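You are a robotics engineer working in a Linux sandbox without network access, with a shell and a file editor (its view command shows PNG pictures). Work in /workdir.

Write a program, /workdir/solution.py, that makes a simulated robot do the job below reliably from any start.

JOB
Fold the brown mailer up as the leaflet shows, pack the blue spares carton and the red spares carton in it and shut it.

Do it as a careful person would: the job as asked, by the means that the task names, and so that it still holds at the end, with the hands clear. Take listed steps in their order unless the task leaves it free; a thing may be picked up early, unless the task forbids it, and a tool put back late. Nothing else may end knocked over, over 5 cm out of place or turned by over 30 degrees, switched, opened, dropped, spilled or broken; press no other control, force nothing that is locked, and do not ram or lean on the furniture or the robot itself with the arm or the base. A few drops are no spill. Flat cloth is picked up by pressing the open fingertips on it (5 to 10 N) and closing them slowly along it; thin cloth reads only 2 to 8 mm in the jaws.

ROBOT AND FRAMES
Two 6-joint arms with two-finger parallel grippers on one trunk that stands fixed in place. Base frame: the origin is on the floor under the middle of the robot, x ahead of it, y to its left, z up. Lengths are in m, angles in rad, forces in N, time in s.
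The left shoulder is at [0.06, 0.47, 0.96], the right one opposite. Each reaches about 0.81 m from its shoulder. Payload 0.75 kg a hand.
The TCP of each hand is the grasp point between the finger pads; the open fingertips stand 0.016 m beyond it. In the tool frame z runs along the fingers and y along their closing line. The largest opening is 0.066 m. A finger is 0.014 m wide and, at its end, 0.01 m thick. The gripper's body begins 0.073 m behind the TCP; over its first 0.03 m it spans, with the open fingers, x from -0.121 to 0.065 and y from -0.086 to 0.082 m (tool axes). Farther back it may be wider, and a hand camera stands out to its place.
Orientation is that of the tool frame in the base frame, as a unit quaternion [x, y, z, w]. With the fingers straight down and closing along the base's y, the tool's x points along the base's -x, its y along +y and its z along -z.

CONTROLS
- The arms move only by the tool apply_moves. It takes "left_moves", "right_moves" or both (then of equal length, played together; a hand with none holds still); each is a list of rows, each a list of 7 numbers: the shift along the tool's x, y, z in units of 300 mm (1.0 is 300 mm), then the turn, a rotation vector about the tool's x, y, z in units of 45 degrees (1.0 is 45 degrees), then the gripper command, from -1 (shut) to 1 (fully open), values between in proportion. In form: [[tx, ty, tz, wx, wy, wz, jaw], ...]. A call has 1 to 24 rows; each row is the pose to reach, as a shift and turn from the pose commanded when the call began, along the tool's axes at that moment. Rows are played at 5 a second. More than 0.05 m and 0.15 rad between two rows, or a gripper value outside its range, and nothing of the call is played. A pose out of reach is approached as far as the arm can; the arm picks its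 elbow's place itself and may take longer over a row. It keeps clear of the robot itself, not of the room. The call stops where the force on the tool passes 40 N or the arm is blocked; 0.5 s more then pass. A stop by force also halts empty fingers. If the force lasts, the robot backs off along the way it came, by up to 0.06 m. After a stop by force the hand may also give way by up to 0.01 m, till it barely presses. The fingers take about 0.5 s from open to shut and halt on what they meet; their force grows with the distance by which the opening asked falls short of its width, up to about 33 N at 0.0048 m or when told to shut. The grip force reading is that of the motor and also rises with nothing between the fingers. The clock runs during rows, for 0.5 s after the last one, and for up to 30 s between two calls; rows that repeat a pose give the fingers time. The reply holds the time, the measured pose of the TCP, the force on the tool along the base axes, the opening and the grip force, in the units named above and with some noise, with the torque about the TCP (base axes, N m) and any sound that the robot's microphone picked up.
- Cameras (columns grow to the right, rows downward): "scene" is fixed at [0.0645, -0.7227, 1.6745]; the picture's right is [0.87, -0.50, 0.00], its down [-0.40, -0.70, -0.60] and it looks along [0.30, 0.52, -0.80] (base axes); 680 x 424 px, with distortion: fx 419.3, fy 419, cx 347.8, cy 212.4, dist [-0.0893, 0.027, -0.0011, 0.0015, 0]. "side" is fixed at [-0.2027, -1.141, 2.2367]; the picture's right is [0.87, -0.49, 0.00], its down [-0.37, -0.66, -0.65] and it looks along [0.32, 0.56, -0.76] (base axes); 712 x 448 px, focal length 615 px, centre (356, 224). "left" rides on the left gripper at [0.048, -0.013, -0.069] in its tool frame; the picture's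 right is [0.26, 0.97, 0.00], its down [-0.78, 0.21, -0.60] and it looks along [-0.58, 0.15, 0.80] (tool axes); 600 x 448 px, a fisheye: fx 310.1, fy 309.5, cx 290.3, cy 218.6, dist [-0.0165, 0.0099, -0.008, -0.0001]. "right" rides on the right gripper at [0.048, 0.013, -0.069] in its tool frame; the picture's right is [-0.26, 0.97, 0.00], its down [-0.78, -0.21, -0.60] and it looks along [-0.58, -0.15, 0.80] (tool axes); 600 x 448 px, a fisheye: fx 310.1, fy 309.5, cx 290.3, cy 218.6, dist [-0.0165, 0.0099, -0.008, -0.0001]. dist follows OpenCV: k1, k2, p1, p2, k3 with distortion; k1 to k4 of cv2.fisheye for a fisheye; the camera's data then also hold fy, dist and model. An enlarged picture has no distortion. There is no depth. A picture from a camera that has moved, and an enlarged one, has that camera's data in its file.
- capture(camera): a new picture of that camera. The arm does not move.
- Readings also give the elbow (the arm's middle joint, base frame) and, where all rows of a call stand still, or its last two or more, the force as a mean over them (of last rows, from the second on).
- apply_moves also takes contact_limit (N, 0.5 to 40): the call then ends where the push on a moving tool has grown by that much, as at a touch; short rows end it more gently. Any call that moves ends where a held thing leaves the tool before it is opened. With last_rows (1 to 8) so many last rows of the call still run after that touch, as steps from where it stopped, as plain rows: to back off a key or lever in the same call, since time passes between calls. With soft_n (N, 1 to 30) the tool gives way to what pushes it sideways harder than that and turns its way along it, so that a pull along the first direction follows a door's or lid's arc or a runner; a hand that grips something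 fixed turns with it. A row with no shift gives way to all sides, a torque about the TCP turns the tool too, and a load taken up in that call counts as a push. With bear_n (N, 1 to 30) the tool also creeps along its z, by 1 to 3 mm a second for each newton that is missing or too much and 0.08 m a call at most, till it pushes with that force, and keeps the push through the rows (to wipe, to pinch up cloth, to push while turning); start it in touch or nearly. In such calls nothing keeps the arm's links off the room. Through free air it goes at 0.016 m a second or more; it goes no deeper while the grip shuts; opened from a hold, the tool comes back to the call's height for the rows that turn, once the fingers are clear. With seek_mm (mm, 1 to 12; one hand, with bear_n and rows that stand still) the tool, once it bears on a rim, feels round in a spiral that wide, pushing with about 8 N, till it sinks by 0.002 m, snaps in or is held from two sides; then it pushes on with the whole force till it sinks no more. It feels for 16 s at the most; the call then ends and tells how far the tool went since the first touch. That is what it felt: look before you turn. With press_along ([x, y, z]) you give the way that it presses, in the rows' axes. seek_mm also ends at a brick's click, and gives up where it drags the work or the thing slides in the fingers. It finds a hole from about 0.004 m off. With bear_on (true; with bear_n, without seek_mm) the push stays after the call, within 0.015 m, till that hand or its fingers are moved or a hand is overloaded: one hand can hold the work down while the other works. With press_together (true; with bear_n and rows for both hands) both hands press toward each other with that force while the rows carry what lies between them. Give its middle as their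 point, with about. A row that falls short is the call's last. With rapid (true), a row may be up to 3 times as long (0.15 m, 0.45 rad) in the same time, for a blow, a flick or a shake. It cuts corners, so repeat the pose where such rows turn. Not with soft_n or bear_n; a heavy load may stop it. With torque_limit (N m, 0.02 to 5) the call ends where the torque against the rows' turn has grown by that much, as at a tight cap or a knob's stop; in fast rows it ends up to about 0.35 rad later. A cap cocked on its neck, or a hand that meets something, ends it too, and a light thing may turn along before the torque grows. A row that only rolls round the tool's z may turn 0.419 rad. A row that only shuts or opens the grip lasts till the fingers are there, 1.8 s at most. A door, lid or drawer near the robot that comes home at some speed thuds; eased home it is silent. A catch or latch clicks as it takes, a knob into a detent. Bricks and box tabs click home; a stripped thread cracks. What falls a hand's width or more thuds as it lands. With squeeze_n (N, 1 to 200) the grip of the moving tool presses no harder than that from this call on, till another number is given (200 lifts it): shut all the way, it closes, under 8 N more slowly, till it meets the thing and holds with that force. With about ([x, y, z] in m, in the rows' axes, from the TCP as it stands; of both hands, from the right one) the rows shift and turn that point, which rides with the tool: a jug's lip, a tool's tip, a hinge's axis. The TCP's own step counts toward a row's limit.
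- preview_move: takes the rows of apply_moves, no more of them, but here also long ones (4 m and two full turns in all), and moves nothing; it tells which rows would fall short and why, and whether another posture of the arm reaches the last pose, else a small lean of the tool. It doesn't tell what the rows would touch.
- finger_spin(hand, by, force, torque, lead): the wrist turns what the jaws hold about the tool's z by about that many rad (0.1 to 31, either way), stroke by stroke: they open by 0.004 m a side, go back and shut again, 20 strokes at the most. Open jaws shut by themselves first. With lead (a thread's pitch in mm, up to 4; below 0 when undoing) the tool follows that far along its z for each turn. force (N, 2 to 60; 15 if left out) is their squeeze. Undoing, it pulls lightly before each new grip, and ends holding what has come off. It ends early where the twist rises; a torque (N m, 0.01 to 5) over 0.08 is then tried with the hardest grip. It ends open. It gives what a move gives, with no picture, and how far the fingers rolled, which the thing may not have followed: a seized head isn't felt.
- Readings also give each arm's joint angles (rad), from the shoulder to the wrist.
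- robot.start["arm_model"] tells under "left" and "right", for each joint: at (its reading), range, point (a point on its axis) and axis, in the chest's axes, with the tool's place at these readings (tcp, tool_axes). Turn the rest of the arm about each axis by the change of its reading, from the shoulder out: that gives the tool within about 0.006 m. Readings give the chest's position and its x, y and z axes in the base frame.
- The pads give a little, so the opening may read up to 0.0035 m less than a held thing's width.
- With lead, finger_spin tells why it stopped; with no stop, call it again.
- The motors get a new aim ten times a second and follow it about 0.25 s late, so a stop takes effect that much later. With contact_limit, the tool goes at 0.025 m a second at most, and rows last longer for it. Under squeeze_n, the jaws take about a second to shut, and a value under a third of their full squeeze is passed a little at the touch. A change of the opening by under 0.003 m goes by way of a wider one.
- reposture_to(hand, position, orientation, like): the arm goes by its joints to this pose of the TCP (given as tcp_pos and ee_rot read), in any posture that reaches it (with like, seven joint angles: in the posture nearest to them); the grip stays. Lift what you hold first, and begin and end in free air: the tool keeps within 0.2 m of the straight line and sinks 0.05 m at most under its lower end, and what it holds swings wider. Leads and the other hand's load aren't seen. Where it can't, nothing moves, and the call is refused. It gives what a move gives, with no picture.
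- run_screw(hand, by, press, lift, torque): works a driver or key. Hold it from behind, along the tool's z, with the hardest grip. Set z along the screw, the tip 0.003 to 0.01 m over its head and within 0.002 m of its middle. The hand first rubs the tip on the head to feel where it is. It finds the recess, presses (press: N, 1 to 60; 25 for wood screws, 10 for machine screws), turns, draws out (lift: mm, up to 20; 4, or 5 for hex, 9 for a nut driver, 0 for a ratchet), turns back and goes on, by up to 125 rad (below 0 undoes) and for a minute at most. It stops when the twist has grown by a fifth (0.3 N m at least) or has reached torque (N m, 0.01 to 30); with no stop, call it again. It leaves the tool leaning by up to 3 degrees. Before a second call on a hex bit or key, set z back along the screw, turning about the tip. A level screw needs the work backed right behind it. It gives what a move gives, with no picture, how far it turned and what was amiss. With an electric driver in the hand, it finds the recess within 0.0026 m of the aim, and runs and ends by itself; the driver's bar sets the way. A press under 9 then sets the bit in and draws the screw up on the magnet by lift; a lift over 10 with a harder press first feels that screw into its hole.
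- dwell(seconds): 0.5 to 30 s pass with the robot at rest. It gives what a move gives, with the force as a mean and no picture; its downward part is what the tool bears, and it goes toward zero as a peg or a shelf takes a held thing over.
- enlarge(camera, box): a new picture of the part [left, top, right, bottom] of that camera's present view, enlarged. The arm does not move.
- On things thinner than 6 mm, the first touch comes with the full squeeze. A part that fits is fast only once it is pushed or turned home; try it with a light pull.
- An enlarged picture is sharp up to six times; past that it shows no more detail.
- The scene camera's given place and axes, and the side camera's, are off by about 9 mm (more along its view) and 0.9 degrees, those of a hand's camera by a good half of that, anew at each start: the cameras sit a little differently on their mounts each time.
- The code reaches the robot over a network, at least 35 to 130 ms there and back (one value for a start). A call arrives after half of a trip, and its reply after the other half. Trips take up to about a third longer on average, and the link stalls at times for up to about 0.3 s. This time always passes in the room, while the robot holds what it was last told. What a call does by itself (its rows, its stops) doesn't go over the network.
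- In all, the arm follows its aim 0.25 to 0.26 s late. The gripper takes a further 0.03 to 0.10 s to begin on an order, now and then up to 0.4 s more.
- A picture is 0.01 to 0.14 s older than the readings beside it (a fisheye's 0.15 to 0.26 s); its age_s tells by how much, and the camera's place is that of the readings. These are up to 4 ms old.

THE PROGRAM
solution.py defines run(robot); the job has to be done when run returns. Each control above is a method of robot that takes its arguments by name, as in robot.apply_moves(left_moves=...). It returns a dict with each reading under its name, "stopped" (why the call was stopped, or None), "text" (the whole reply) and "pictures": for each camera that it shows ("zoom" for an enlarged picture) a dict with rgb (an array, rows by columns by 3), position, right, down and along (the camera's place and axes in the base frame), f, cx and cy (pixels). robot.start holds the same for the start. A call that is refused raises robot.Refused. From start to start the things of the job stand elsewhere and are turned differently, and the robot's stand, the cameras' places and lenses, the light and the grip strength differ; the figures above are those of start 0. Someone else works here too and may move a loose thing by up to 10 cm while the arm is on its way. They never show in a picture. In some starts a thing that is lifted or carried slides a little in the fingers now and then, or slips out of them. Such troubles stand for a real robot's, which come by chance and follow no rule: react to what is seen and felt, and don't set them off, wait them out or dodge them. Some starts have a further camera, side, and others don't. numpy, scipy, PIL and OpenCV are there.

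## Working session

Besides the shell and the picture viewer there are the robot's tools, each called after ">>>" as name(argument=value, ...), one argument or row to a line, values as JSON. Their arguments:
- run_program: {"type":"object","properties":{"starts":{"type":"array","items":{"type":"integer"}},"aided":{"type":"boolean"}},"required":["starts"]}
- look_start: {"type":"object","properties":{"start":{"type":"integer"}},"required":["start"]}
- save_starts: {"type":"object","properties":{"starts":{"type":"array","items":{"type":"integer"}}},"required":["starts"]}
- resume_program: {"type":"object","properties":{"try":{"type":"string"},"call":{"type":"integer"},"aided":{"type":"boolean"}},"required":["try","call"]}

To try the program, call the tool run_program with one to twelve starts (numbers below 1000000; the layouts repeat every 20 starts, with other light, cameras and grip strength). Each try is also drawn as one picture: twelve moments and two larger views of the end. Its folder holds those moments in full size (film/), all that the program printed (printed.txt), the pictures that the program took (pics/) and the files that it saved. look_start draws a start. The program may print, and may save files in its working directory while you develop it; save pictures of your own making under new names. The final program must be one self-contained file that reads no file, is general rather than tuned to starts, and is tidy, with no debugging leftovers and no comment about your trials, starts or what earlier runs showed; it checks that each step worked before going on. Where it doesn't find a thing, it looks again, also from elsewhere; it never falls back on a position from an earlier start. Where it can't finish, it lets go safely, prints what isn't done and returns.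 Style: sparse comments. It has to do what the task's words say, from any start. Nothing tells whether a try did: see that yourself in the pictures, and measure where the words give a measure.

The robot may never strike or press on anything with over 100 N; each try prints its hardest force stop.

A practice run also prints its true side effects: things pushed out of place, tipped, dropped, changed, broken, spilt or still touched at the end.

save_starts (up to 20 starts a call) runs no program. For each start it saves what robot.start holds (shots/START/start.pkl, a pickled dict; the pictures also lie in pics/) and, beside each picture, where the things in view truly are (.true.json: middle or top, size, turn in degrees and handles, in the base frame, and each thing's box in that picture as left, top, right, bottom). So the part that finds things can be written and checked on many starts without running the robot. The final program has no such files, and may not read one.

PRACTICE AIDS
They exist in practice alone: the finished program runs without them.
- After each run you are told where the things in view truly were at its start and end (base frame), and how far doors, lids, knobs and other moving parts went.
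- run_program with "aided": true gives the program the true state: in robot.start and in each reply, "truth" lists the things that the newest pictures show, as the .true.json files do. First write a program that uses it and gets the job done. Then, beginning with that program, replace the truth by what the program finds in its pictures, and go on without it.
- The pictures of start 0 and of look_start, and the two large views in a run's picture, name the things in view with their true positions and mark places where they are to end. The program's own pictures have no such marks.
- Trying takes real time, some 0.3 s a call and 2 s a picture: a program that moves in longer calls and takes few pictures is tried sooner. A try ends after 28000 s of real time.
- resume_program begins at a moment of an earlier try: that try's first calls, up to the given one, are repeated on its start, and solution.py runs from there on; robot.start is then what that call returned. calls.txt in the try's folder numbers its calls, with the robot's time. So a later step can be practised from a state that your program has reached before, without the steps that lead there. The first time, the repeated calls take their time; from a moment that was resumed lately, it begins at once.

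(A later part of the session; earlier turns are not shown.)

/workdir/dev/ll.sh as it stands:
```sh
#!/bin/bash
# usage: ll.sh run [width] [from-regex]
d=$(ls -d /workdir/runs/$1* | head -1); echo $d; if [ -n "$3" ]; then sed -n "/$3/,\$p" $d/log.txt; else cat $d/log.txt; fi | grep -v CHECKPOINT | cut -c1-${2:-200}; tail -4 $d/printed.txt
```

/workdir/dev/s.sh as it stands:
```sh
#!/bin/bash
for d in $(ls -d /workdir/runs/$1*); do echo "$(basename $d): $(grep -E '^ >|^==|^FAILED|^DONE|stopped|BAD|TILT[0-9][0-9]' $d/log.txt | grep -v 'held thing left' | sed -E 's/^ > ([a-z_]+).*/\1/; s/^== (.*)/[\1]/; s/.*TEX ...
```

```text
truly, at the start (base frame, m): brown mailer middle [0.37, 0.008, 0.741], turned 47.0 degrees; blue spares carton middle [0.591, -0.102, 0.748], turned -75.0 degrees; brown mailer inside top [0.368, 0.011, 0.743], turned 47.0 degrees; red spares carton middle [0.666, -0.18, 0.748], turned 34.0 degrees; fifth rib middle [0.459, -0.373, 0.762], turned 0.0 degrees; third rib middle [0.491, -0.369, 0.762], turned 0.0 degrees; seventh rib middle [0.523, -0.377, 0.762], turned 0.0 degrees; first rib middle [0.555, -0.365, 0.762], turned 0.0 degrees; fourth rib middle [0.587, -0.371, 0.762], turned 0.0 degrees; rib holder middle [0.555, -0.38, 0.749], turned 0.0 degrees; brown mailer left front ear middle [0.352, -0.128, 0.741], turned to -0.0 degrees (shut 90.0, open 0.0); sixth rib middle [0.619, -0.375, 0.762], turned 0.0 degrees; brown mailer back wall middle [0.311, 0.063, 0.741], turned to -0.0 degrees (shut 90.0, open 0.0); brown mailer right back ear middle [0.389, 0.144, 0.741], turned to 0.0 degrees (shut 90.0, open 0.0); second rib middle [0.651, -0.367, 0.762], turned 0.0 degrees; brown mailer lid middle [0.254, 0.117, 0.741], turned to -0.0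 degrees (shut 90.0, open 0.0)
truly, at the end (base frame, m): brown mailer middle [0.37, 0.036, 0.741], turned -97.0 degrees; blue spares carton middle [0.358, 0.074, 0.751], turned 173.0 degrees; brown mailer inside top [0.374, 0.035, 0.743], turned -97.0 degrees; red spares carton middle [0.353, 0.006, 0.751], turned -9.0 degrees; brown mailer left wall top middle [0.381, 0.125, 0.8], turned to 81.2 degrees (shut 90.0, open 0.0); brown mailer right wall top middle [0.359, -0.054, 0.8], turned to 81.5 degrees (shut 90.0, open 0.0); brown mailer left lid wing middle [0.376, 0.114, 0.794], turned to 100.0 degrees (shut 90.0, open 0.0); brown mailer right lid wing middle [0.357, -0.04, 0.794], turned to 103.2 degrees (shut 90.0, open 0.0); brown mailer left front ear middle [0.349, 0.129, 0.772], turned to 89.8 degrees (shut 90.0, open 0.0); brown mailer left outer wall middle [0.382, 0.128, 0.771], turned to 89.6 degrees (shut 90.0, open 0.0); brown mailer right outer wall middle [0.358, -0.057, 0.771], turned to 89.6 degrees (shut 90.0, open 0.0); brown mailer right front ear middle [0.326, -0.05, 0.772], turned to 89.5 degrees (shut 90.0, open 0.0); brown mailer left inner wall middle [0.381, 0.121, 0.772], turned to 98.0 degrees (shut 90.0, open 0.0); brown mailer right inner wall middle [0.359, -0.05, 0.772], turned to 97.8 degrees (shut 90.0, open 0.0); brown mailer left back ear middle [0.409, 0.121, 0.769], turned to 89.5 degrees (shut 90.0, open 0.0); brown mailer right back ear middle [0.387, -0.057, 0.769], turned to 89.5 degrees (shut 90.0, open 0.0)
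truly, parts that move: brown mailer left front ear turns from 90 (shut) to 0 (open) degrees: -0 at the start, -28.6 to 167.8 on the way, 89.8 at the end; brown mailer back wall turns from 90 (shut) to 0 (open) degrees: -0 at the start, -0 to 146.3 on the way, 91.3 at the end; brown mailer right back ear turns from 90 (shut) to 0 (open) degrees: 0 at the start, -23.2 to 161.2 on the way, 89.5 at the end; brown mailer lid turns from 90 (shut) to 0 (open) degrees: -0 at the start, -0.1 to 74 on the way, 72.4 at the end; brown mailer right lid wing turns from 90 (shut) to 0 (open) degrees: 0 at the start, 0 to 172 on the way, 103.2 at the end; brown mailer front wall turns from 90 (shut) to 0 (open) degrees: 0 at the start, 0 to 147.2 on the way, 82.6 at the end; brown mailer left outer wall turns from 90 (shut) to 0 (open) degrees: -0 at the start, -0.1 to 90.6 on the way, 89.6 at the end; brown mailer left wall top turns from 90 (shut) to 0 (open) degrees: -0 at the start, -0.5 to 96.4 on the way, 81.2 at the end
FAILED shut the right wing could not be folded

start 518: the program ran to its end; ended at 968 s after 422 calls; force stops 0; side effects: none; picture: runs/074_start518/film.png
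truly, at the start (base frame, m): brown mailer middle [0.386, 0.131, 0.741], turned -69.0 degrees; blue spares carton middle [0.57, -0.094, 0.748], turned 69.0 degrees; brown mailer inside top [0.39, 0.133, 0.743], turned -69.0 degrees; red spares carton middle [0.68, -0.167, 0.748], turned 50.0 degrees; wing jig middle [0.539, -0.67, 0.763], turned -90.0 degrees; brown mailer left front ear middle [0.272, 0.208, 0.741], turned to -0.0 degrees (shut 90.0, open 0.0); brown mailer front wall middle [0.311, 0.103, 0.741], turned to 0.0 degrees (shut 90.0, open 0.0); brown mailer left outer wall middle [0.343, 0.246, 0.741], turned to -0.0 degrees (shut 90.0, open 0.0); spruce spar middle [0.7, -0.67, 0.761], turned -90.0 degrees; brown mailer left wall top middle [0.331, 0.276, 0.741], turned to -0.0 degrees (shut 90.0, open 0.0); brown mailer left inner wall middle [0.32, 0.305, 0.741], turned to -0.0 degrees (shut 90.0, open 0.0); brown mailer left back ear middle [0.42, 0.264, 0.741], turned to 0.0 degrees (shut 90.0, open 0.0); brown mailer back wall middle [0.462, 0.16, 0.741], turned to -0.0 degrees (shut 90.0, open 0.0); spruce spar middle [0.723, -0.67, 0.761], turned -90.0 degrees; brown mailer right front ear middle [0.352, -0.002, 0.741], turned to -0.0 degrees (shut 90.0, open 0.0); stick holder middle [0.725, -0.67, 0.751], turned -90.0 degrees
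truly, at the end (base frame, m): brown mailer middle [0.376, 0.068, 0.741], turned -90.0 degrees; blue spares carton middle [0.365, 0.101, 0.751], turned 1.0 degrees; brown mailer inside top [0.38, 0.068, 0.743], turned -90.0 degrees; red spares carton middle [0.364, 0.037, 0.751], turned 2.0 degrees; brown mailer left wall top middle [0.375, 0.159, 0.8], turned to 79.2 degrees (shut 90.0, open 0.0); brown mailer right wall top middle [0.376, -0.022, 0.8], turned to 78.5 degrees (shut 90.0, open 0.0); brown mailer left outer wall middle [0.375, 0.162, 0.771], turned to 89.6 degrees (shut 90.0, open 0.0); brown mailer left front ear middle [0.342, 0.158, 0.772], turned to 89.4 degrees (shut 90.0, open 0.0); brown mailer left inner wall middle [0.375, 0.155, 0.773], turned to 99.9 degrees (shut 90.0, open 0.0); brown mailer right outer wall middle [0.376, -0.025, 0.771], turned to 89.6 degrees (shut 90.0, open 0.0); brown mailer left lid wing middle [0.376, 0.147, 0.776], turned to 100.1 degrees (shut 90.0, open 0.0); brown mailer right front ear middle [0.344, -0.022, 0.772], turned to 89.4 degrees (shut 90.0, open 0.0); brown mailer right inner wall middle [0.376, -0.018, 0.773], turned to 100.6 degrees (shut 90.0, open 0.0); brown mailer left back ear middle [0.403, 0.159, 0.769], turned to 89.5 degrees (shut 90.0, open 0.0); brown mailer right lid wing middle [0.377, -0.009, 0.777], turned to 103.3 degrees (shut 90.0, open 0.0); brown mailer right back ear middle [0.405, -0.022, 0.769], turned to 89.5 degrees (shut 90.0, open 0.0)
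truly, parts that move: brown mailer left front ear turns from 90 (shut) to 0 (open) degrees: -0 at the start, -27.9 to 169 on the way, 89.4 at the end; brown mailer front wall turns from 90 (shut) to 0 (open) degrees: 0 at the start, 0 to 146.7 on the way, 82.7 at the end; brown mailer left outer wall turns from 90 (shut) to 0 (open) degrees: -0 at the start, -0 to 90.8 on the way, 89.6 at the end; brown mailer left wall top turns from 90 (shut) to 0 (open) degrees: -0 at the start, -0.5 to 84.6 on the way, 79.2 at the end; brown mailer left inner wall turns from 90 (shut) to 0 (open) degrees: -0 at the start, -0 to 109.3 on the way, 99.9 at the end; brown mailer left back ear turns from 90 (shut) to 0 (open) degrees: 0 at the start, -15.4 to 162.1 on the way, 89.5 at the end; brown mailer back wall turns from 90 (shut) to 0 (open) degrees: -0 at the start, -0 to 143.5 on the way, 91.3 at the end; brown mailer right front ear turns from 90 (shut) to 0 (open) degrees: -0 at the start, -27.9 to 167.8 on the way, 89.4 at the end

start 519: the program ran to its end; ended at 1003 s after 430 calls; force stops 0; side effects: none; picture: runs/074_start519/film.png
truly, at the start (base frame, m): brown mailer middle [0.351, 0.015, 0.741], turned -65.0 degrees; blue spares carton middle [0.625, -0.107, 0.748], turned 157.0 degrees; brown mailer inside top [0.354, 0.017, 0.743], turned -65.0 degrees; red spares carton middle [0.524, -0.144, 0.748], turned -38.0 degrees; brown mailer left outer wall middle [0.3, 0.126, 0.741], turned to -0.0 degrees (shut 90.0, open 0.0); brown mailer left back ear middle [0.376, 0.15, 0.741], turned to 0.0 degrees (shut 90.0, open 0.0); brown mailer left wall top middle [0.286, 0.156, 0.741], turned to -0.0 degrees (shut 90.0, open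 0.0); brown mailer left inner wall middle [0.273, 0.184, 0.741], turned to -0.0 degrees (shut 90.0, open 0.0); brown mailer left front ear middle [0.232, 0.084, 0.741], turned to -0.0 degrees (shut 90.0, open 0.0); brown mailer right inner wall middle [0.429, -0.154, 0.741], turned to -0.0 degrees (shut 90.0, open 0.0); brown mailer back wall middle [0.424, 0.049, 0.741], turned to -0.0 degrees (shut 90.0, open 0.0); brown mailer right front ear middle [0.326, -0.12, 0.741], turned to -0.0 degrees (shut 90.0, open 0.0); brown mailer right wall top middle [0.416, -0.126, 0.741], turned to -0.0 degrees (shut 90.0, open 0.0); brown mailer front wall middle [0.278, -0.019, 0.741], turned to 0.0 degrees (shut 90.0, open 0.0); brown mailer left lid wing middle [0.453, 0.175, 0.741], turned to 0.0 degrees (shut 90.0, open 0.0); brown mailer right outer wall middle [0.402, -0.096, 0.741], turned to -0.0 degrees (shut 90.0, open 0.0)
truly, at the end (base frame, m): brown mailer middle [0.373, 0.08, 0.741], turned -94.0 degrees; blue spares carton middle [0.364, 0.047, 0.751], turned 177.0 degrees; brown mailer inside top [0.377, 0.08, 0.743], turned -94.0 degrees; red spares carton middle [0.365, 0.116, 0.751], turned -3.0 degrees; brown mailer right wall top middle [0.367, -0.01, 0.8], turned to 81.6 degrees (shut 90.0, open 0.0); brown mailer left wall top middle [0.379, 0.17, 0.8], turned to 82.3 degrees (shut 90.0, open 0.0); brown mailer right outer wall middle [0.367, -0.013, 0.771], turned to 89.6 degrees (shut 90.0, open 0.0); brown mailer left outer wall middle [0.379, 0.173, 0.771], turned to 89.6 degrees (shut 90.0, open 0.0); brown mailer left front ear middle [0.346, 0.172, 0.772], turned to 89.6 degrees (shut 90.0, open 0.0); brown mailer right inner wall middle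 [0.367, -0.006, 0.772], turned to 97.6 degrees (shut 90.0, open 0.0); brown mailer right front ear middle [0.335, -0.008, 0.772], turned to 89.5 degrees (shut 90.0, open 0.0); brown mailer left inner wall middle [0.378, 0.166, 0.772], turned to 96.9 degrees (shut 90.0, open 0.0); brown mailer right lid wing middle [0.369, 0.003, 0.777], turned to 103.3 degrees (shut 90.0, open 0.0); brown mailer left lid wing middle [0.379, 0.158, 0.776], turned to 100.3 degrees (shut 90.0, open 0.0); brown mailer left back ear middle [0.407, 0.168, 0.769], turned to 89.5 degrees (shut 90.0, open 0.0); brown mailer lid middle [0.373, 0.08, 0.797], turned to 91.3 degrees (shut 90.0, open 0.0)
truly, parts that move: brown mailer left outer wall turns from 90 (shut) to 0 (open) degrees: -0 at the start, -0 to 90.7 on the way, 89.6 at the end; brown mailer left back ear turns from 90 (shut) to 0 (open) degrees: 0 at the start, -19.4 to 161.8 on the way, 89.5 at the end; brown mailer left wall top turns from 90 (shut) to 0 (open) degrees: -0 at the start, -0.5 to 92.9 on the way, 82.3 at the end; brown mailer left inner wall turns from 90 (shut) to 0 (open) degrees: -0 at the start, -1.6 to 100.1 on the way, 96.9 at the end; brown mailer left front ear turns from 90 (shut) to 0 (open) degrees: -0 at the start, -29.7 to 169.3 on the way, 89.6 at the end; brown mailer right inner wall turns from 90 (shut) to 0 (open) degrees: -0 at the start, -0 to 108.2 on the way, 97.6 at the end; brown mailer back wall turns from 90 (shut) to 0 (open) degrees: -0 at the start, -0 to 144.9 on the way, 91.3 at the end; brown mailer right front ear turns from 90 (shut) to 0 (open) degrees: -0 at the start, -29.7 to 172 on the way, 89.5 at the end
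```

```bash
cd /workdir; dev/s.sh 074 | sed -E 's/\[get_ready\].*\[(turn_in_ears)\]/.. /' | cut -c1-420; grep -h '!!!!' runs/074*/log.txt; grep -h 'fold back' runs/074*/log.txt | cut -c1-75; dev/ll.sh 074_start517 190 '== shut' | sed -E 's/ (l|r)(FE|BE|O|I|Tp)=-?[0-9]+//g' | head -50
```

```text
074_start505:  ..  shift fold_ear*4 [square_ends] right_wall*2 [lock_right] shift lift_side roll_side pinch_side [lock_left] lift_side roll_side pinch_side [pack] shift slide_to stow*2 [turn_in_wing] shift fold_wing [shut] fold_wing tuck_in shut_lid DONE t 969.4 calls 424
074_start506:  ..  shift fold_ear*4 [square_ends] right_wall*2 [lock_right] shift lift_side roll_side pinch_side [lock_left] lift_side roll_side pinch_side [pack] shift stow*2 [turn_in_wing] shift fold_wing [shut] fold_wing tuck_in fold_wing tuck_in shut_lid DONE t 1149.3 calls 483
074_start507:  ..  shift fold_ear*4 [square_ends] right_wall*2 [lock_right] shift lift_side roll_side pinch_side [lock_left] lift_side roll_side pinch_side [pack] shift stow*2 [turn_in_wing] shift fold_wing [shut] fold_wing tuck_in shut_lid DONE t 969.7 calls 424
074_start508:  ..  shift fold_ear*4 [square_ends] right_wall*2 [lock_right] shift lift_side roll_side*2 pinch_side [lock_left] slide_to shift lift_side roll_side pinch_side [pack] shift slide_to stow slide_to stow [turn_in_wing] shift fold_wing [shut] fold_wing tuck_in shut_lid DONE t 1085.7 calls 492
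074_start512:  ..  shift fold_ear*4 [square_ends] right_wall*2 [lock_right] shift lift_side roll_side pinch_side [lock_left] lift_side roll_side pinch_side [pack] shift*2 stow slide_to stow [turn_in_wing] shift fold_wing [shut] fold_wing tuck_in shut_lid DONE t 981.0 calls 430
074_start514:  ..  shift fold_ear*4 [square_ends] right_wall*2 [lock_right] shift lift_side roll_side pinch_side [lock_left] lift_side roll_side pinch_side [pack] shift stow slide_to stow [turn_in_wing] shift BAD:o111 BAD:o112 shift fold_wing [shut] fold_wing tuck_in shut_lid DONE t 1093.3 calls 486
074_start515:  ..  shift fold_ear*4 [square_ends] right_wall*2 [lock_right] lift_side roll_side pinch_side [lock_left] lift_side roll_side pinch_side [pack] shift stow find_carton stow slide_to stow [turn_in_wing] shift fold_wing [shut] fold_wing tuck_in shut_lid DONE t 996.2 calls 448
074_start516:  ..  shift fold_ear*4 [square_ends] right_wall*2 [lock_right] lift_side roll_side pinch_side [lock_left] lift_side roll_side pinch_side [pack] shift slide_to stow*2 slide_to stow [turn_in_wing] shift fold_wing [shut] fold_wing tuck_in shut_lid DONE t 1047.1 calls 463
074_start517:  ..  shift fold_ear*4 [square_ends] right_wall*2 [lock_right] shift lift_side roll_side pinch_side [lock_left] lift_side roll_side pinch_side [pack] shift slide_to stow slide_to stow [turn_in_wing] shift fold_wing [shut] fold_wing tuck_in shut_lid fold_wing*4 FAILED the right wing could not be folded t 1242.8
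074_start518:  ..  shift fold_ear*4 [square_ends] right_wall*2 [lock_right] shift lift_side*2 roll_side pinch_side [lock_left] lift_side roll_side pinch_side [pack] shift stow slide_to stow [turn_in_wing] shift fold_wing [shut] fold_wing tuck_in shut_lid DONE t 967.3 calls 422
074_start519:  ..  shift fold_ear*4 [square_ends] right_wall*2 [lock_right] shift lift_side roll_side pinch_side [lock_left] lift_side*2 roll_side pinch_side [pack] shift stow slide_to stow [turn_in_wing] shift fold_wing [shut] fold_wing tuck_in*2 shut_lid DONE t 1002.2 calls 430
!!!! FAULT ('blank', 'start_back', (60, -70, 10))
!!!! FAULT ('stop', 'shut', 'tuck')
!!!! FAULT ('stop', 'lock_right', 'over')
!!!! FAULT ('box', 'pack', (-50, 50, 0))
!!!! FAULT ('moved', 'turn_in_wing', (0, 70, 0))
!!!! FAULT ('carton', 'pack', (-40, 70, 20))
!!!! FAULT ('drop', 'pack', 8, 0)
!!!! FAULT ('stop', 'shut', 'free')
!!!! FAULT ('drop', 'pack', 14, 1)
!!!! FAULT ('short', 'shut')
   w032 fold back l [15.8, -8.2, 33.4] e [0.7, -2.5, 9.5] w 0.0 g 25.2 B=14
   w044 fold back l [15.6, -8.7, 34.1] e [0.6, -2.9, 10.2] w 0.1 g 24.7 B=1
   w036 fold back l [15.7, -7.9, 33.3] e [0.7, -2.2, 9.4] w 0.1 g 16.5 B=14
   w038 fold back l [13.8, -9.4, 34.8] e [-1.3, -3.6, 10.9] w 0.0 g 18.3 B=
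   w030 fold back l [14.5, -7.9, 33.3] e [-0.6, -2.1, 9.4] w 0.2 g 21.0 B=1
   w048 fold back l [15.6, -7.8, 32.7] e [0.5, -2.1, 8.8] w 0.0 g 23.7 B=14
   w040 fold back l [15.9, -8.0, 34.0] e [0.9, -2.3, 10.1] w 0.2 g 24.5 B=1
   w038 fold back l [14.0, -9.4, 33.7] e [-1.0, -3.6, 9.8] w 0.3 g 15.4 B=1
   w048 fold back l [13.8, -8.8, 34.6] e [-1.3, -3.0, 10.7] w 0.0 g 25.8 B=
   w026 fold back l [16.0, -8.1, 32.3] e [0.9, -2.3, 8.4] w 0.0 g 24.2 B=14
   w028 fold back l [15.2, -8.7, 33.8] e [0.2, -2.9, 9.9] w 0.0 g 24.5 B=14
/workdir/runs/074_start517
== shut
## o120 441 OK 0.60 at [373, 57, 8] moved [1, 1, 0]  err 0 -4 0 B=90 Lid=7 lW=103
## o121 445 OK 0.73 at [372, 58, 7] moved [-1, 1, 0]  err -1 -6 1 B=86(90) Lid=14(7) T=-3 lW=102
 > fold_wing -1
   w122 wing r [44.6, -78.3, 114.6] e [3.0, -4.2, -0.2] w 49.4 g 0.1 B=90 F=88 Lid=9 rW=111  | box err -1 -6 0.5 tilt 0
   w123 wing flat r [45.8, -61.7, 117.8] e [4.2, -7.7, -3.1] w 6.1 g 6.7 F=88 Lid=8 rW=172  | box err 1 -4 1.5 tilt 0
   detour left [315.1, 60.9, 891.5]
   detour left [325.9, 253.7, 915.0]
## o124 456 OK 0.80 at [369, 63, 6] moved [-3, 5, -2]  err 1 -3 0 B=92 Lid=33 T=4 lW=102 rW=172
 > tuck_in 1 118
   w125 tuck l [12.2, -27.4, 132.8] e [2.8, 4.5, 5.0] w 60.5 g 3.3 B=91 F=88 Lid=35 T=100 lW=100 rW=171  | box err 12 2 -7.7 tilt 0
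    holder r [19.2, -60.4, 105.6] e [4.2, -6.4, -4.4] w 5.3 g 5.5 B=91 F=88 Lid=35 T=100 lW=100 rW=171  | box err 12 2 -7.7 tilt 0
   w126 in l [-6.0, -22.5, 83.1] e [5.7, 5.2, -1.5] w 60.3 g 2.8 B=91 F=88 Lid=69 T=112 lW=100 rW=172  | box err 17 -0 -13.7 tilt 0
    holder r [-2.6, -58.2, 78.6] e [3.2, -4.2, -5.8] w 5.3 g 5.1 B=91 F=88 Lid=69 T=112 lW=100 rW=172  | box err 17 -0 -13.7 tilt 0
## o127 467 OK 0.69 at [383, 64, -8] moved [14, 1, -13]  err 1 -2 -0 B=92 Lid=70 T=92(101) lW=110(100) rW=172
 > shut_lid 1
   TEXT 470 stopped in row 11 (right hand): the held thing left the tool; the commanded pose is now the measured one
   w128 free l [-21.4, 1.3, 84.7] e [-5.3, -2.7, -2.4] w 0.0 g 25.5 B=91 F=83 Lid=74 T=98 lW=100 rW=103  | box err -6 -30 -1.4 tilt 0
!!!! FAULT ('stop', 'shut', 'free')
   w129 STOPPED injected l [-21.4, 1.3, 84.7] e [-5.3, -2.7, -2.4] w 0.0 g 25.5 B=91 F=83 Lid=74 T=98 lW=100 rW=103  | box err -6 -30 -1.4 tilt 0
   detour right [338.3, -129.4, 917.8]
   detour left [362.0, 68.5, 824.8]
## o130 491 OK 0.70 at [369, 40, -7] moved [-14, -24, 1]  err 2 -4 -0 B=89 Lid=76 T=86 lW=120(100) rW=174(103)
## o131 495 OK 0.70 at [369, 41, -7] moved [0, 1, 0]  err 2 -5 0 B=89 F=88(82) Lid=75 T=86(97) lW=122(100) rW=174(103)
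 > fold_wing -1
   w132 STOPPED a pose is out of reach of the right arm l [-24.7, 88.4, 62.5] e [-2.3, -0.9, -1.1] w 0.0 g 23.6 B=91 F=83 Lid=74 T=98 lW=100 rW=103  |
   detour right [336.6, -133.2, 911.9]
   detour left [355.6, 131.4, 802.6]
## o133 507 OK 0.69 at [369, 40, -7] moved [0, -1, 0]  err 2 -4 -0 B=90 Lid=75 T=87 lW=122(100) rW=172(103)
## o134 511 OK 0.72 at [369, 41, -7] moved [0, 1, 0]  err 2 -5 -0 B=89 F=88(82) Lid=75 T=87(97) lW=123(100) rW=172(103)
 > fold_wing -1
   w135 STOPPED a pose is out of reach of the right arm l [-22.0, 90.3, 62.2] e [-0.1, 0.8, -1.5] w 0.0 g 23.6 B=91 F=83 Lid=73 T=98 lW=100 rW=103  | 
   detour right [327.5, -156.9, 916.4]
   detour left [357.7, 133.0, 802.2]
## o136 523 OK 0.69 at [368, 40, -7] moved [0, -1, 0]  err 2 -4 -0 B=90 Lid=75 T=88 lW=121(100) rW=174(103)
## o137 527 OK 0.71 at [368, 40, -7] moved [0, 0, 0]  err 2 -4 -0 B=90 F=88(82) Lid=75 T=88(97) lW=123(100) rW=174(103)
 > fold_wing -1
   w138 STOPPED a pose is out of reach of the right arm l [-23.1, 90.3, 61.6] e [-1.1, 0.6, -2.1] w 0.0 g 23.2 B=91 F=83 Lid=73 T=98 lW=100 rW=103  | 
   detour right [325.2, -152.9, 914.9]
   detour left [356.1, 132.4, 801.6]
## o139 539 OK 0.70 at [368, 40, -7] moved [0, 0, 0]  err 2 -4 -0 B=90 Lid=74 T=88 lW=121(100) rW=172(103)
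## o140 543 OK 0.71 at [368, 40, -7] moved [0, 0, 0]  err 2 -4 -0 B=89 F=88(82) Lid=74 T=88(97) lW=123(100) rW=172(103)
 > fold_wing -1
   w141 STOPPED a pose is out of reach of the right arm l [-21.9, 91.3, 61.5] e [-0.2, 1.7, -2.1] w 0.0 g 25.5 B=91 F=83 Lid=73 T=98 lW=100 rW=103  | 
   detour right [325.4, -158.5, 917.5]
   detour left [357.2, 133.2, 801.6]
## o142 555 OK 0.70 at [368, 39, -7] moved [0, -1, 0]  err 2 -3 -0 B=90 Lid=74 T=88 lW=121(100) rW=174(103)
FAILED the right wing could not be folded t 1242.8
   detour left [373.7, 240.4, 917.6]
```

```bash
cd /workdir; ls; ls dev src; cat dev/fin.sh dev/mk.sh; wc -l src/*
```

```text
dev
pics
runs
shots
solution.py
src
src_ctx10a
src_ctx11a
src_ctx12a
src_ctx6
src_ctx7a
src_ctx9a
src_ctx9b
start0
v
dev:
all.py
dry.py
dry2.py
e1.py
e2.py
e3.py
e4.py
ed.py
f.py
fin.sh
first.py
geom.py
grip.py
h.py
l.sh
lib0.py
lib1.py
lib2.py
ll.sh
m.py
mk.sh
mont.py
moved.py
rect.py
s.sh
ss.py
t1.py
t10.py
t11.py
t12.py
t13.py
t14.py
t15.py
t16.py
t17.py
t18.py
t19.py
t2.py
t20.py
t21.py
t22.py
t23.py
t24.py
t25.py
t26.py
t27.py
t3.py
t30.py
t31.py
t32.py
t33.py
t34.py
t35.py
t36.py
t4.py
t42.py
t5.py
t6.py
t7.py
t8.py
t9.py
vv.py
x1.py
x2.py
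x3.py
x4.py
x5.py
x6.py
x7.py
x8.py
x9.py
y1.py
y2.py
y3.py
y4.py
z1.py

src:
a_base.py
b_arm.py
c_model.py
d_sight.py
e_job.py
f_fold.py
g_pack.py
h_run.py
#!/bin/bash
# builds the final program
cd /workdir; cat src/[a-y]_*.py | grep -v 'self\.trace(' | sed 's/except Stopped as why:$/except Stopped:/' > solution.py; python3 -c "import ast;ast.parse(open('solution.py').read())"; python3 -m pyflakes solution.py 2>/dev/null; wc -l solution.py; date
#!/bin/bash
cd /workdir; cat src/[a-y]_*.py dev/h.py dev/f.py dev/$1.py > solution.py; python3 -c "import ast;ast.parse(open('solution.py').read())"; date
   119 src/a_base.py
   284 src/b_arm.py
   129 src/c_model.py
   280 src/d_sight.py
   149 src/e_job.py
   438 src/f_fold.py
   184 src/g_pack.py
   410 src/h_run.py
  1993 total
```

```bash
cd /workdir; cat src/h_run.py
```

```text
# ---------------------------------------------------------------- the job

# Where both arms reach best for each stage of the work.
LID_PLACE, FRONT_PLACE, WORK_PLACE, PACK_PLACE, ASIDE_PLACE, SHUT_PLACE = np.array(
    [(0.355, 0.135, 20), (0.385, 0.125, 20), (0.37, 0.06, 0), (0.35, 0.07, 45), (0.34, 0.06, 0), (0.375, 0.06, 8)]) * [1, 1, np.pi / 180]
TURNING_SPOT, BLANK_MIDDLE = np.array([0.425, 0.125]), np.array([0.038, 0, 0])
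LOCKED = {'outer': 89.5, 'top': 81.5, 'inner': 98, 'front ear': 89.5, 'back ear': 89.5}
ENDS = ('back', 'front')
STANDING = 68


def stages(place, goal):
    """The places on the way to a goal; a blank that faces the wrong way is first turned round in the open."""
    yaw, way = wrap(place[2]), []
    while abs(yaw) > 0.75 and abs(yaw - goal[2]) > 0.4:
        yaw -= np.clip(yaw - goal[2], -0.95, 0.95)
        way.append(np.r_[TURNING_SPOT - (turn([0, 0, yaw]) @ BLANK_MIDDLE)[:2], yaw])
    return way + [goal]


def places_between(start, goal, z):
    change = apart(start, goal)
    return [flat_pose(*(start + change * share), z) for share in np.linspace(0, 1, int(np.linalg.norm(change * [1, 1, 0.2]) / 0.012) + 3)]


def swept(route, angles, more=np.zeros((0, 3))):
    """Points of the table that the mailer, and further points that go with it, pass over."""
    skin = np.vstack([PATTERN.skin(PATTERN.fold(np.eye(4), angles)), more])
    return np.vstack([carry(frame, skin[skin[:, 2] < 0.025])[:, :2] for a, b in zip(route, route[1:]) for frame in places_between(a, b, 0)])


def folding_room():
    fingers = np.mgrid[-0.036:0.01:0.008, -0.28:0.281:0.008, 0:1].reshape(3, -1).T
    upright = dict(front=80, back=80)
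    return np.vstack([swept([LID_PLACE, FRONT_PLACE], {}), swept([FRONT_PLACE, WORK_PLACE], upright),
                      swept([WORK_PLACE] * 2, upright, fingers)])


class Job(Packer):
    """The steps in their order, each checked and tried again where it did not take."""

    def __init__(self, robot):
        super().__init__(robot)
        self.hold = None

    def until(self, done, attempt, trouble, tries=4):
        for _ in range(tries):
            if done():
                return
            try:
                attempt()
            except Stopped as why:
                self.trace(LEFT, 'STOPPED %s' % why, True)
                self.stand_clear()
                self.look(*SIDES, doubtful=True)
        if not done():
            raise Failed(trouble)

    def stand_clear(self):
        """Lets go of whatever is held or pressed, and takes the hands up and home."""
        self.hold, self.way_out = None, {side: [] for side in SIDES}
        for side in SIDES:
            self.arm[side].forget_plan()
        for side in sorted(SIDES, key=lambda side: -self.arm[side].tip[2, 3]):
            arm = self.arm[side]
            ease = [Waypoint(jaw=min((arm.width + 0.012) / 0.033 - 1, OPEN))] * 4
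            for way in (ease, [Waypoint(arm.above(arm.aim, self.table + 0.14), step=15)]):
                with suppress(Stopped):
                    self.move({side: way})
                arm.forget_plan()
            self.go_home(side)

    def look(self, *sides, unsure={}, doubtful=False):
        """Observes with these hands; if that fails, with all loose creases in doubt and from other places."""
        if not doubtful and self.observe(*sides, unsure=unsure):
            return
        doubt = {name: (angle - 30, angle + 30) for name, angle in self.angles.items() if name not in self.locked}
        for shift in ((0, 0, 0), (0, 0.03, 0.06), (0.06, 0.04, 0.03), (0, 0.08, 0.1)):
            self.move({side: [Waypoint(pose(p=np.multiply(shift, [1, side, 1])) @ self.home(side).tip, OPEN, None), Waypoint()] for side in sides})
            if self.observe(*sides, unsure={**doubt, **unsure}):
                return
        raise Failed('the mailer could not be made out')

    def back_off(self, side, unsure={}):
        self.go_home(side)
        self.look(side, unsure=unsure)

    def let_go(self):
        if self.hold:
            side, self.hold = self.hold[0], None
            self.go_home(side)
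            self.look(*SIDES)

    def secure(self, place, side, grip):
        """Has one hand hold the mailer by this grip, near the place where the next stroke needs it."""
        def holds():
            return (self.hold and self.hold[:2] == (side, grip.__name__)
                    and near(self.place, self.hold[2], 10, 6) and near(self.place, place, 22, 8))

        def take_hold():
            handing_over = self.hold and self.hold[0] == -side and grip == self.hold_side and near(self.place, place, 22, 8)
            if not handing_over:
                self.let_go()
                self.bring(place)
            self.hold = (side, grip.__name__, self.place)
            self.move({side: grip(side)})
            if handing_over:
                self.go_home(-side)
            self.look(-side)

        self.until(holds, take_hold, 'the mailer could not be held')

    # ------------------------------------------------------------ moving things about

    def bring(self, goal):
        """Slides the mailer to a place; each further try is content with a little less."""
        misses = []

        def move_on():
            route = [self.place, *stages(self.place, goal)]
            self.make_room(route)
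            if near(self.place, route[0], 10, 5):
                self.shift(goal) if self.angle('front') > STANDING else self.drag(route[1])
                self.look(*SIDES)
                misses.extend(route[1:] if len(route) == 2 else [])

        self.until(lambda: near(self.place, goal, 8 + 2 * len(misses), 3 + len(misses) / 2), move_on, 'the mailer could not be moved', 11)

    def make_room(self, route):
        """Slides the cartons out of the mailer's way and over to the right hand; gives how many slides that took."""
        room = cKDTree(np.vstack([swept(route, self.angles)] + ([] if self.locked else [folding_room()])))
        clear = lambda spots: room.query(spots)[0] > 0.052
        within = lambda spots: self.from_right(spots) < 0.705
        handy = lambda spots, slack=0: (self.from_right(spots) < 0.665 + slack) & (spots[..., 1] < slack - 0.05)
        for colour in CARTONS:
            if colour not in self.packed and not self.note_carton(colour, self.sights) and colour not in self.cartons:
                self.find_carton(colour)
        for count in range(7):
            wishes = []
            for colour, place in self.cartons.items():
                in_way = room.query(carton_points(colour, place, 0)[:, :2])[0].min() < 0.009
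                afar = self.from_right(place[:2]) > 0.72
                wishes += [(colour, wanted) for wanted, due in (
                    (lambda spots: clear(spots) & handy(spots), in_way or not handy(place[:2], 0.025)),
                    (lambda spots: clear(spots) & within(spots), in_way or afar), (within, afar), (clear, in_way)) if due]
            if not any(self.slide(*wish) for wish in wishes):
                break
            self.look(*SIDES)
        return count

    def drag(self, goal):
        """Slides the blank with two hands: on its side walls, or for a turn on whatever lies left and right.

        The blank lags behind the pads, so they go only as far as they will stay on card.
        """
        frames = places_between(self.place, goal, self.table)
        spots = mirrored([(0, 184), (0, 122), (-85, 68)] + ([] if self.angles else [(80, 68), (180, 60), (235, 40)]))
        tracks = np.stack([carry(frame, np.pad(spots, ((0, 0), (0, 1)), constant_values=3.5) / 1000) for frame in frames], 1)
        some, skin = np.linspace(0, len(frames) - 1, 3).astype(int), PATTERN.skin(PATTERN.fold(np.eye(4), self.angles))
        things = [carry(frames[k], np.vstack([skin[skin[:, 2] > 0.01], Z])) for k in some]
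        paths, stances = {}, {}
        for side in (RIGHT, LEFT):
            own = sorted(tracks, key=lambda track: -side * track[:, 1].mean())[:len(tracks) // 2]
            for path in sorted(own, key=self.arm[side].digs_in):
                paths[side], stances[side] = path, self.pad_stance(side, path[some], things)
                if stances[side] is not None:
                    break
            else:
                raise Failed('the mailer lies out of reach')
            things = [np.vstack([points, carry(on_top(path[k], stances[side]), HULL * 1.15)]) for points, k in zip(things, some)]
        self.move({side: self.way_in(side, *(Waypoint(backed(on_top(paths[side][0], stances[side]), mm), SHUT) for mm in (120, 60)))
                   for side in SIDES})
        last = max(k for k in range(len(frames))
                   if PATTERN.panel_at(carry(inverse(frames[int(0.7 * k)]), [path[k] for path in paths.values()])).min() >= 0)
        self.press_along({side: path[:last + 1] for side, path in paths.items()}, stances, 8)
        self.place = self.place + apart(self.place, goal) * last / (len(frames) - 1)
        self.go_home(*SIDES)

    def shift(self, goal):
        """Slides the box by its pinched front wall."""
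        walls = [carry(flat_pose(*place, 0), [-0.05, 0, 0])[:2] for place in (self.place, goal)]
        side = RIGHT if np.linalg.norm(walls - self.arm[RIGHT].shoulder[:2], axis=1).max() < 0.6 else LEFT
        if side == LEFT:
            self.move({RIGHT: [Waypoint(pose(p=(0, -0.14, 0)) @ self.home(RIGHT).tip)]})
        self.move({side: self.hold_front(side, -90, 2)})
        if self.arm[side].width > 0.0005:
            moves = [frame @ inverse(self.base) for frame in places_between(self.place, goal, self.table)]
            tips = [T @ self.arm[side].aim for T in moves]
            self.move({side: [Waypoint(B, push=0.7 * unit((B - A)[:3, 3] + 1e-9) - 2 * Z) for A, B in zip(tips, tips[1:])]})
            self.way_out[side] = [point._replace(tip=moves[-1] @ point.tip) for point in self.way_out[side]]
            self.place = self.place + apart(self.place, goal)
        self.go_home(side)
        self.go_home(-side)

    # ------------------------------------------------------------ the leaflet's steps

    def get_ready(self):
        self.find_blank()
        self.calibrate()
        self.go_home(*SIDES)
        self.look(*SIDES)
        self.make_room([self.place, *stages(self.place, LID_PLACE)])

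    def start_back(self):
        def attempt():
            self.secure(LID_PLACE, RIGHT, self.hold_middle)
            self.lift_lid()
            self.angles = dict(back=0, lid=2, tuck=0) | self.angles
            self.back_off(LEFT, {'back': (-2, 45)})

        self.until(lambda: self.angle('back') > 19, attempt, 'the back wall would not lift')

    def raise_front(self):
        def attempt():
            self.secure(FRONT_PLACE, LEFT, self.hold_rear)
            if self.angle('front') < 18:
                self.lift_front()
            else:
                self.fold_front(146, 8)
                self.angles |= {('front ear', side): -14 for side in SIDES}
            self.angles.setdefault('front', 0)
            self.back_off(RIGHT, {'front': (-2, 100)})

        self.until(lambda: self.angle('front') > STANDING, attempt, 'the front wall would not stand', 8)

    def raise_back(self):
        def attempt():
            self.secure(FRONT_PLACE, RIGHT, self.hold_side)
            self.fold_back(155, 6)
            self.angles |= {('back ear', side): -12 for side in SIDES} | dict(lid=4)
            self.back_off(LEFT, {'back': (10, 100)})

        self.until(lambda: self.angle('back') > STANDING, attempt, 'the back wall would not stand')

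    def turn_in_ears(self, sides=SIDES):
        def attempt():
            self.secure(WORK_PLACE, -side, self.hold_side)
            if self.angle(wall) < 50:
                raise Failed('the %s wall has sunk' % wall)
            self.fold_ear(wall, side, 158, 3)
            self.back_off(side, {wall: (55, 95), (wall + ' ear', side): (-20, 115)})

        for side in sides:
            for wall in ENDS:
                self.until(lambda: self.angle((wall + ' ear', side)) > 78, attempt, 'an ear would not stay in')

    def square_ends(self):
        def attempt():
            self.secure(WORK_PLACE, LEFT, self.hold_side)
            self.right_wall(wall, RIGHT)
            self.back_off(RIGHT, {wall: (55, 95)})

        for wall in ENDS:
            self.until(lambda: self.angle(wall) > 82.5, attempt, 'the %s wall would not stand upright' % wall)

    def lock_side(self, side):
        outer, top, inner = (('outer', side), ('top', side), ('inner', side))

        def lift():
            self.lift_side(side)
            self.angles = {outer: 0, top: 3, inner: 1} | self.angles
            self.back_off(side, {outer: (-2, 45)})

        def roll():
            astride = self.roll_side(side)
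            self.hold = None
            self.go_home(-side)
            clicked = astride and self.pinch_side(side)
            self.angles |= {(name, side): angle for name, angle in LOCKED.items()}
            self.go_home(side)
            if not clicked:
                self.look(*SIDES, unsure={outer: (35, 95)})
            if self.angle(outer) > 80:
                self.angles |= {(name, side): angle for name, angle in LOCKED.items()}
                self.locked |= {(name, side) for name in LOCKED}
                self.look(*SIDES)
            else:
                self.angles |= {top: 55 if astride else 15, inner: 25}
                self.look(*SIDES, unsure={top: (0, 90), inner: (0, 80)})

        def attempt():
            self.secure(WORK_PLACE, -side, self.hold_base)
            roll() if self.angle(outer) > 10 else lift()

        self.until(lambda: outer in self.locked, attempt, 'the %s wall would not lock' % NAME[side], 8)

    def lock_right(self):
        self.lock_side(RIGHT)

    def lock_left(self):
        self.lock_side(LEFT)
        self.angles['front'] = 88
        self.locked.add('front')

    def fetch(self, colour):
        """Slides a carton to where the right hand can pick it, or at least reach it."""
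        things, start = self.obstacles(colour), self.cartons[colour][:2]
        high, low = cKDTree(things[things[:, 2] > self.table + 0.07, :2]), cKDTree(things[:, :2])

        def handy(spots):
            return ((self.from_right(spots) < 0.565) & (high.query(spots)[0] > 0.125)
                    & (low.query(spots)[0] > 0.065) & (np.linalg.norm(spots - start, axis=1) > 0.02))

        return (self.slide(colour, handy)
                or self.slide(colour, lambda spots: self.from_right(spots) < min(self.from_right(start) - 0.04, 0.7)))

    def slot(self):
        """The place along the box for a carton: the end that the other has left free."""
        return next((np.copysign(32, -place[1]) for place in self.packed.values()), 32)

    def pack(self):
        def attempt():
            self.bring(PACK_PLACE)
            for colour in list(self.cartons):
                heading = self.plan_pick(colour, self.slot())
                if heading is not None:
                    self.stow(colour, heading, self.slot())
                    break
            else:
                if not any(self.fetch(colour) for colour in list(self.cartons)):
                    self.bring(ASIDE_PLACE)
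                    if not self.make_room([ASIDE_PLACE, PACK_PLACE]):
                        raise Failed('a carton is out of reach')
            self.look(*SIDES)

        self.until(lambda: len(self.packed) == len(CARTONS), attempt, 'the cartons could not be packed', 14)

    def turn_in_wing(self):
        def attempt():
            self.secure(SHUT_PLACE, RIGHT, self.hold_front)
            self.fold_wing(LEFT)
            self.move({LEFT: [Waypoint()] * 15})
            least = 75 if self.pinches_wing(LEFT) else 0
            self.move({LEFT: self.free_wing(LEFT)})
            self.angles[wing] = 100
            self.back_off(LEFT, {wing: (least, 125)})

        wing = ('wing', LEFT)
        self.until(lambda: self.angle(wing) > 92, attempt, 'the left wing would not stay in')

    def catch_wing(self):
        """Folds the right wing flat on the lid and keeps both pinched, to lead the lid by."""
        def attempt():
            if self.slope < 105 and self.angle('tuck') < 15:
                self.secure(SHUT_PLACE, LEFT, self.hold_front)
            else:
                self.secure(self.place, LEFT, self.hold_rim)
            self.fold_wing(RIGHT)
            if not self.pinches_wing(RIGHT):
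                self.move({RIGHT: self.free_wing(RIGHT)})
                self.back_off(RIGHT, {wing: (0, 125)})

        wing = ('wing', RIGHT)
        self.until(lambda: self.pinches_wing(RIGHT), attempt, 'the right wing could not be folded')
        self.angles[wing], self.hold = 172, None
        self.go_home(LEFT)

    def tow(self, goal):
        """Slides the box by its pinched lid and wing."""
        grip = self.astride_wing(RIGHT, self.slope, 4, 28, -Z, SHUT)
        self.move({RIGHT: [grip._replace(tip=frame @ inverse(self.base) @ grip.tip) for frame in places_between(self.place, goal, self.table)]})
        self.place = self.place + apart(self.place, goal)
        self.move({RIGHT: [self.clamp(RIGHT, self.slope)] * 2})
        self.look(LEFT)

    def shut(self):
        def lead_in():
            self.catch_wing()
            self.tilt_lid(RIGHT, 130)
            self.look(LEFT)
            if not near(self.place, SHUT_PLACE, 18, 7):
                self.tow(SHUT_PLACE)
            self.tuck_in(LEFT, 118)
            self.back_off(LEFT, {'tuck': (-20, 115)})

        def press_home():
            heights.append(self.shut_lid(LEFT))
            self.angles |= {'lid': 90, 'tuck': 90, ('wing', RIGHT): 101}
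            self.go_home(LEFT)
            self.look(*SIDES, unsure={'lid': (20, 95), 'tuck': (-20, 115)})

        def attempt():
            press_home() if self.angle('tuck') > 88 and self.angle('lid') > 56 else lead_in()

        heights = [np.inf]
        self.until(lambda: heights[-1] < 66 and self.angle('lid') > 76, attempt, 'the lid would not stay shut', 7)

    def steps(self):
        return [('find the flat mailer', self.get_ready), ('start the back wall', self.start_back),
                ('raise the front wall', self.raise_front), ('raise the back wall', self.raise_back),
                ('turn in the ears', self.turn_in_ears), ('square the front and back walls', self.square_ends),
                ('lock the right wall', self.lock_right), ('lock the left wall', self.lock_left),
                ('pack the cartons', self.pack), ('turn in the left wing', self.turn_in_wing), ('shut the lid', self.shut)]


def run(robot):
    job = Job(robot)
    steps = job.steps()
    for k, (_, step) in enumerate(steps):
        try:
            step()
        except Failed as why:
            print('Given up: %s. Not done: %s.' % (why, ', '.join(words for words, _ in steps[k:])))
            if job.place is not None:
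                with suppress(Failed):
                    job.stand_clear()
            return
    print('The mailer is folded, packed and shut.')
```

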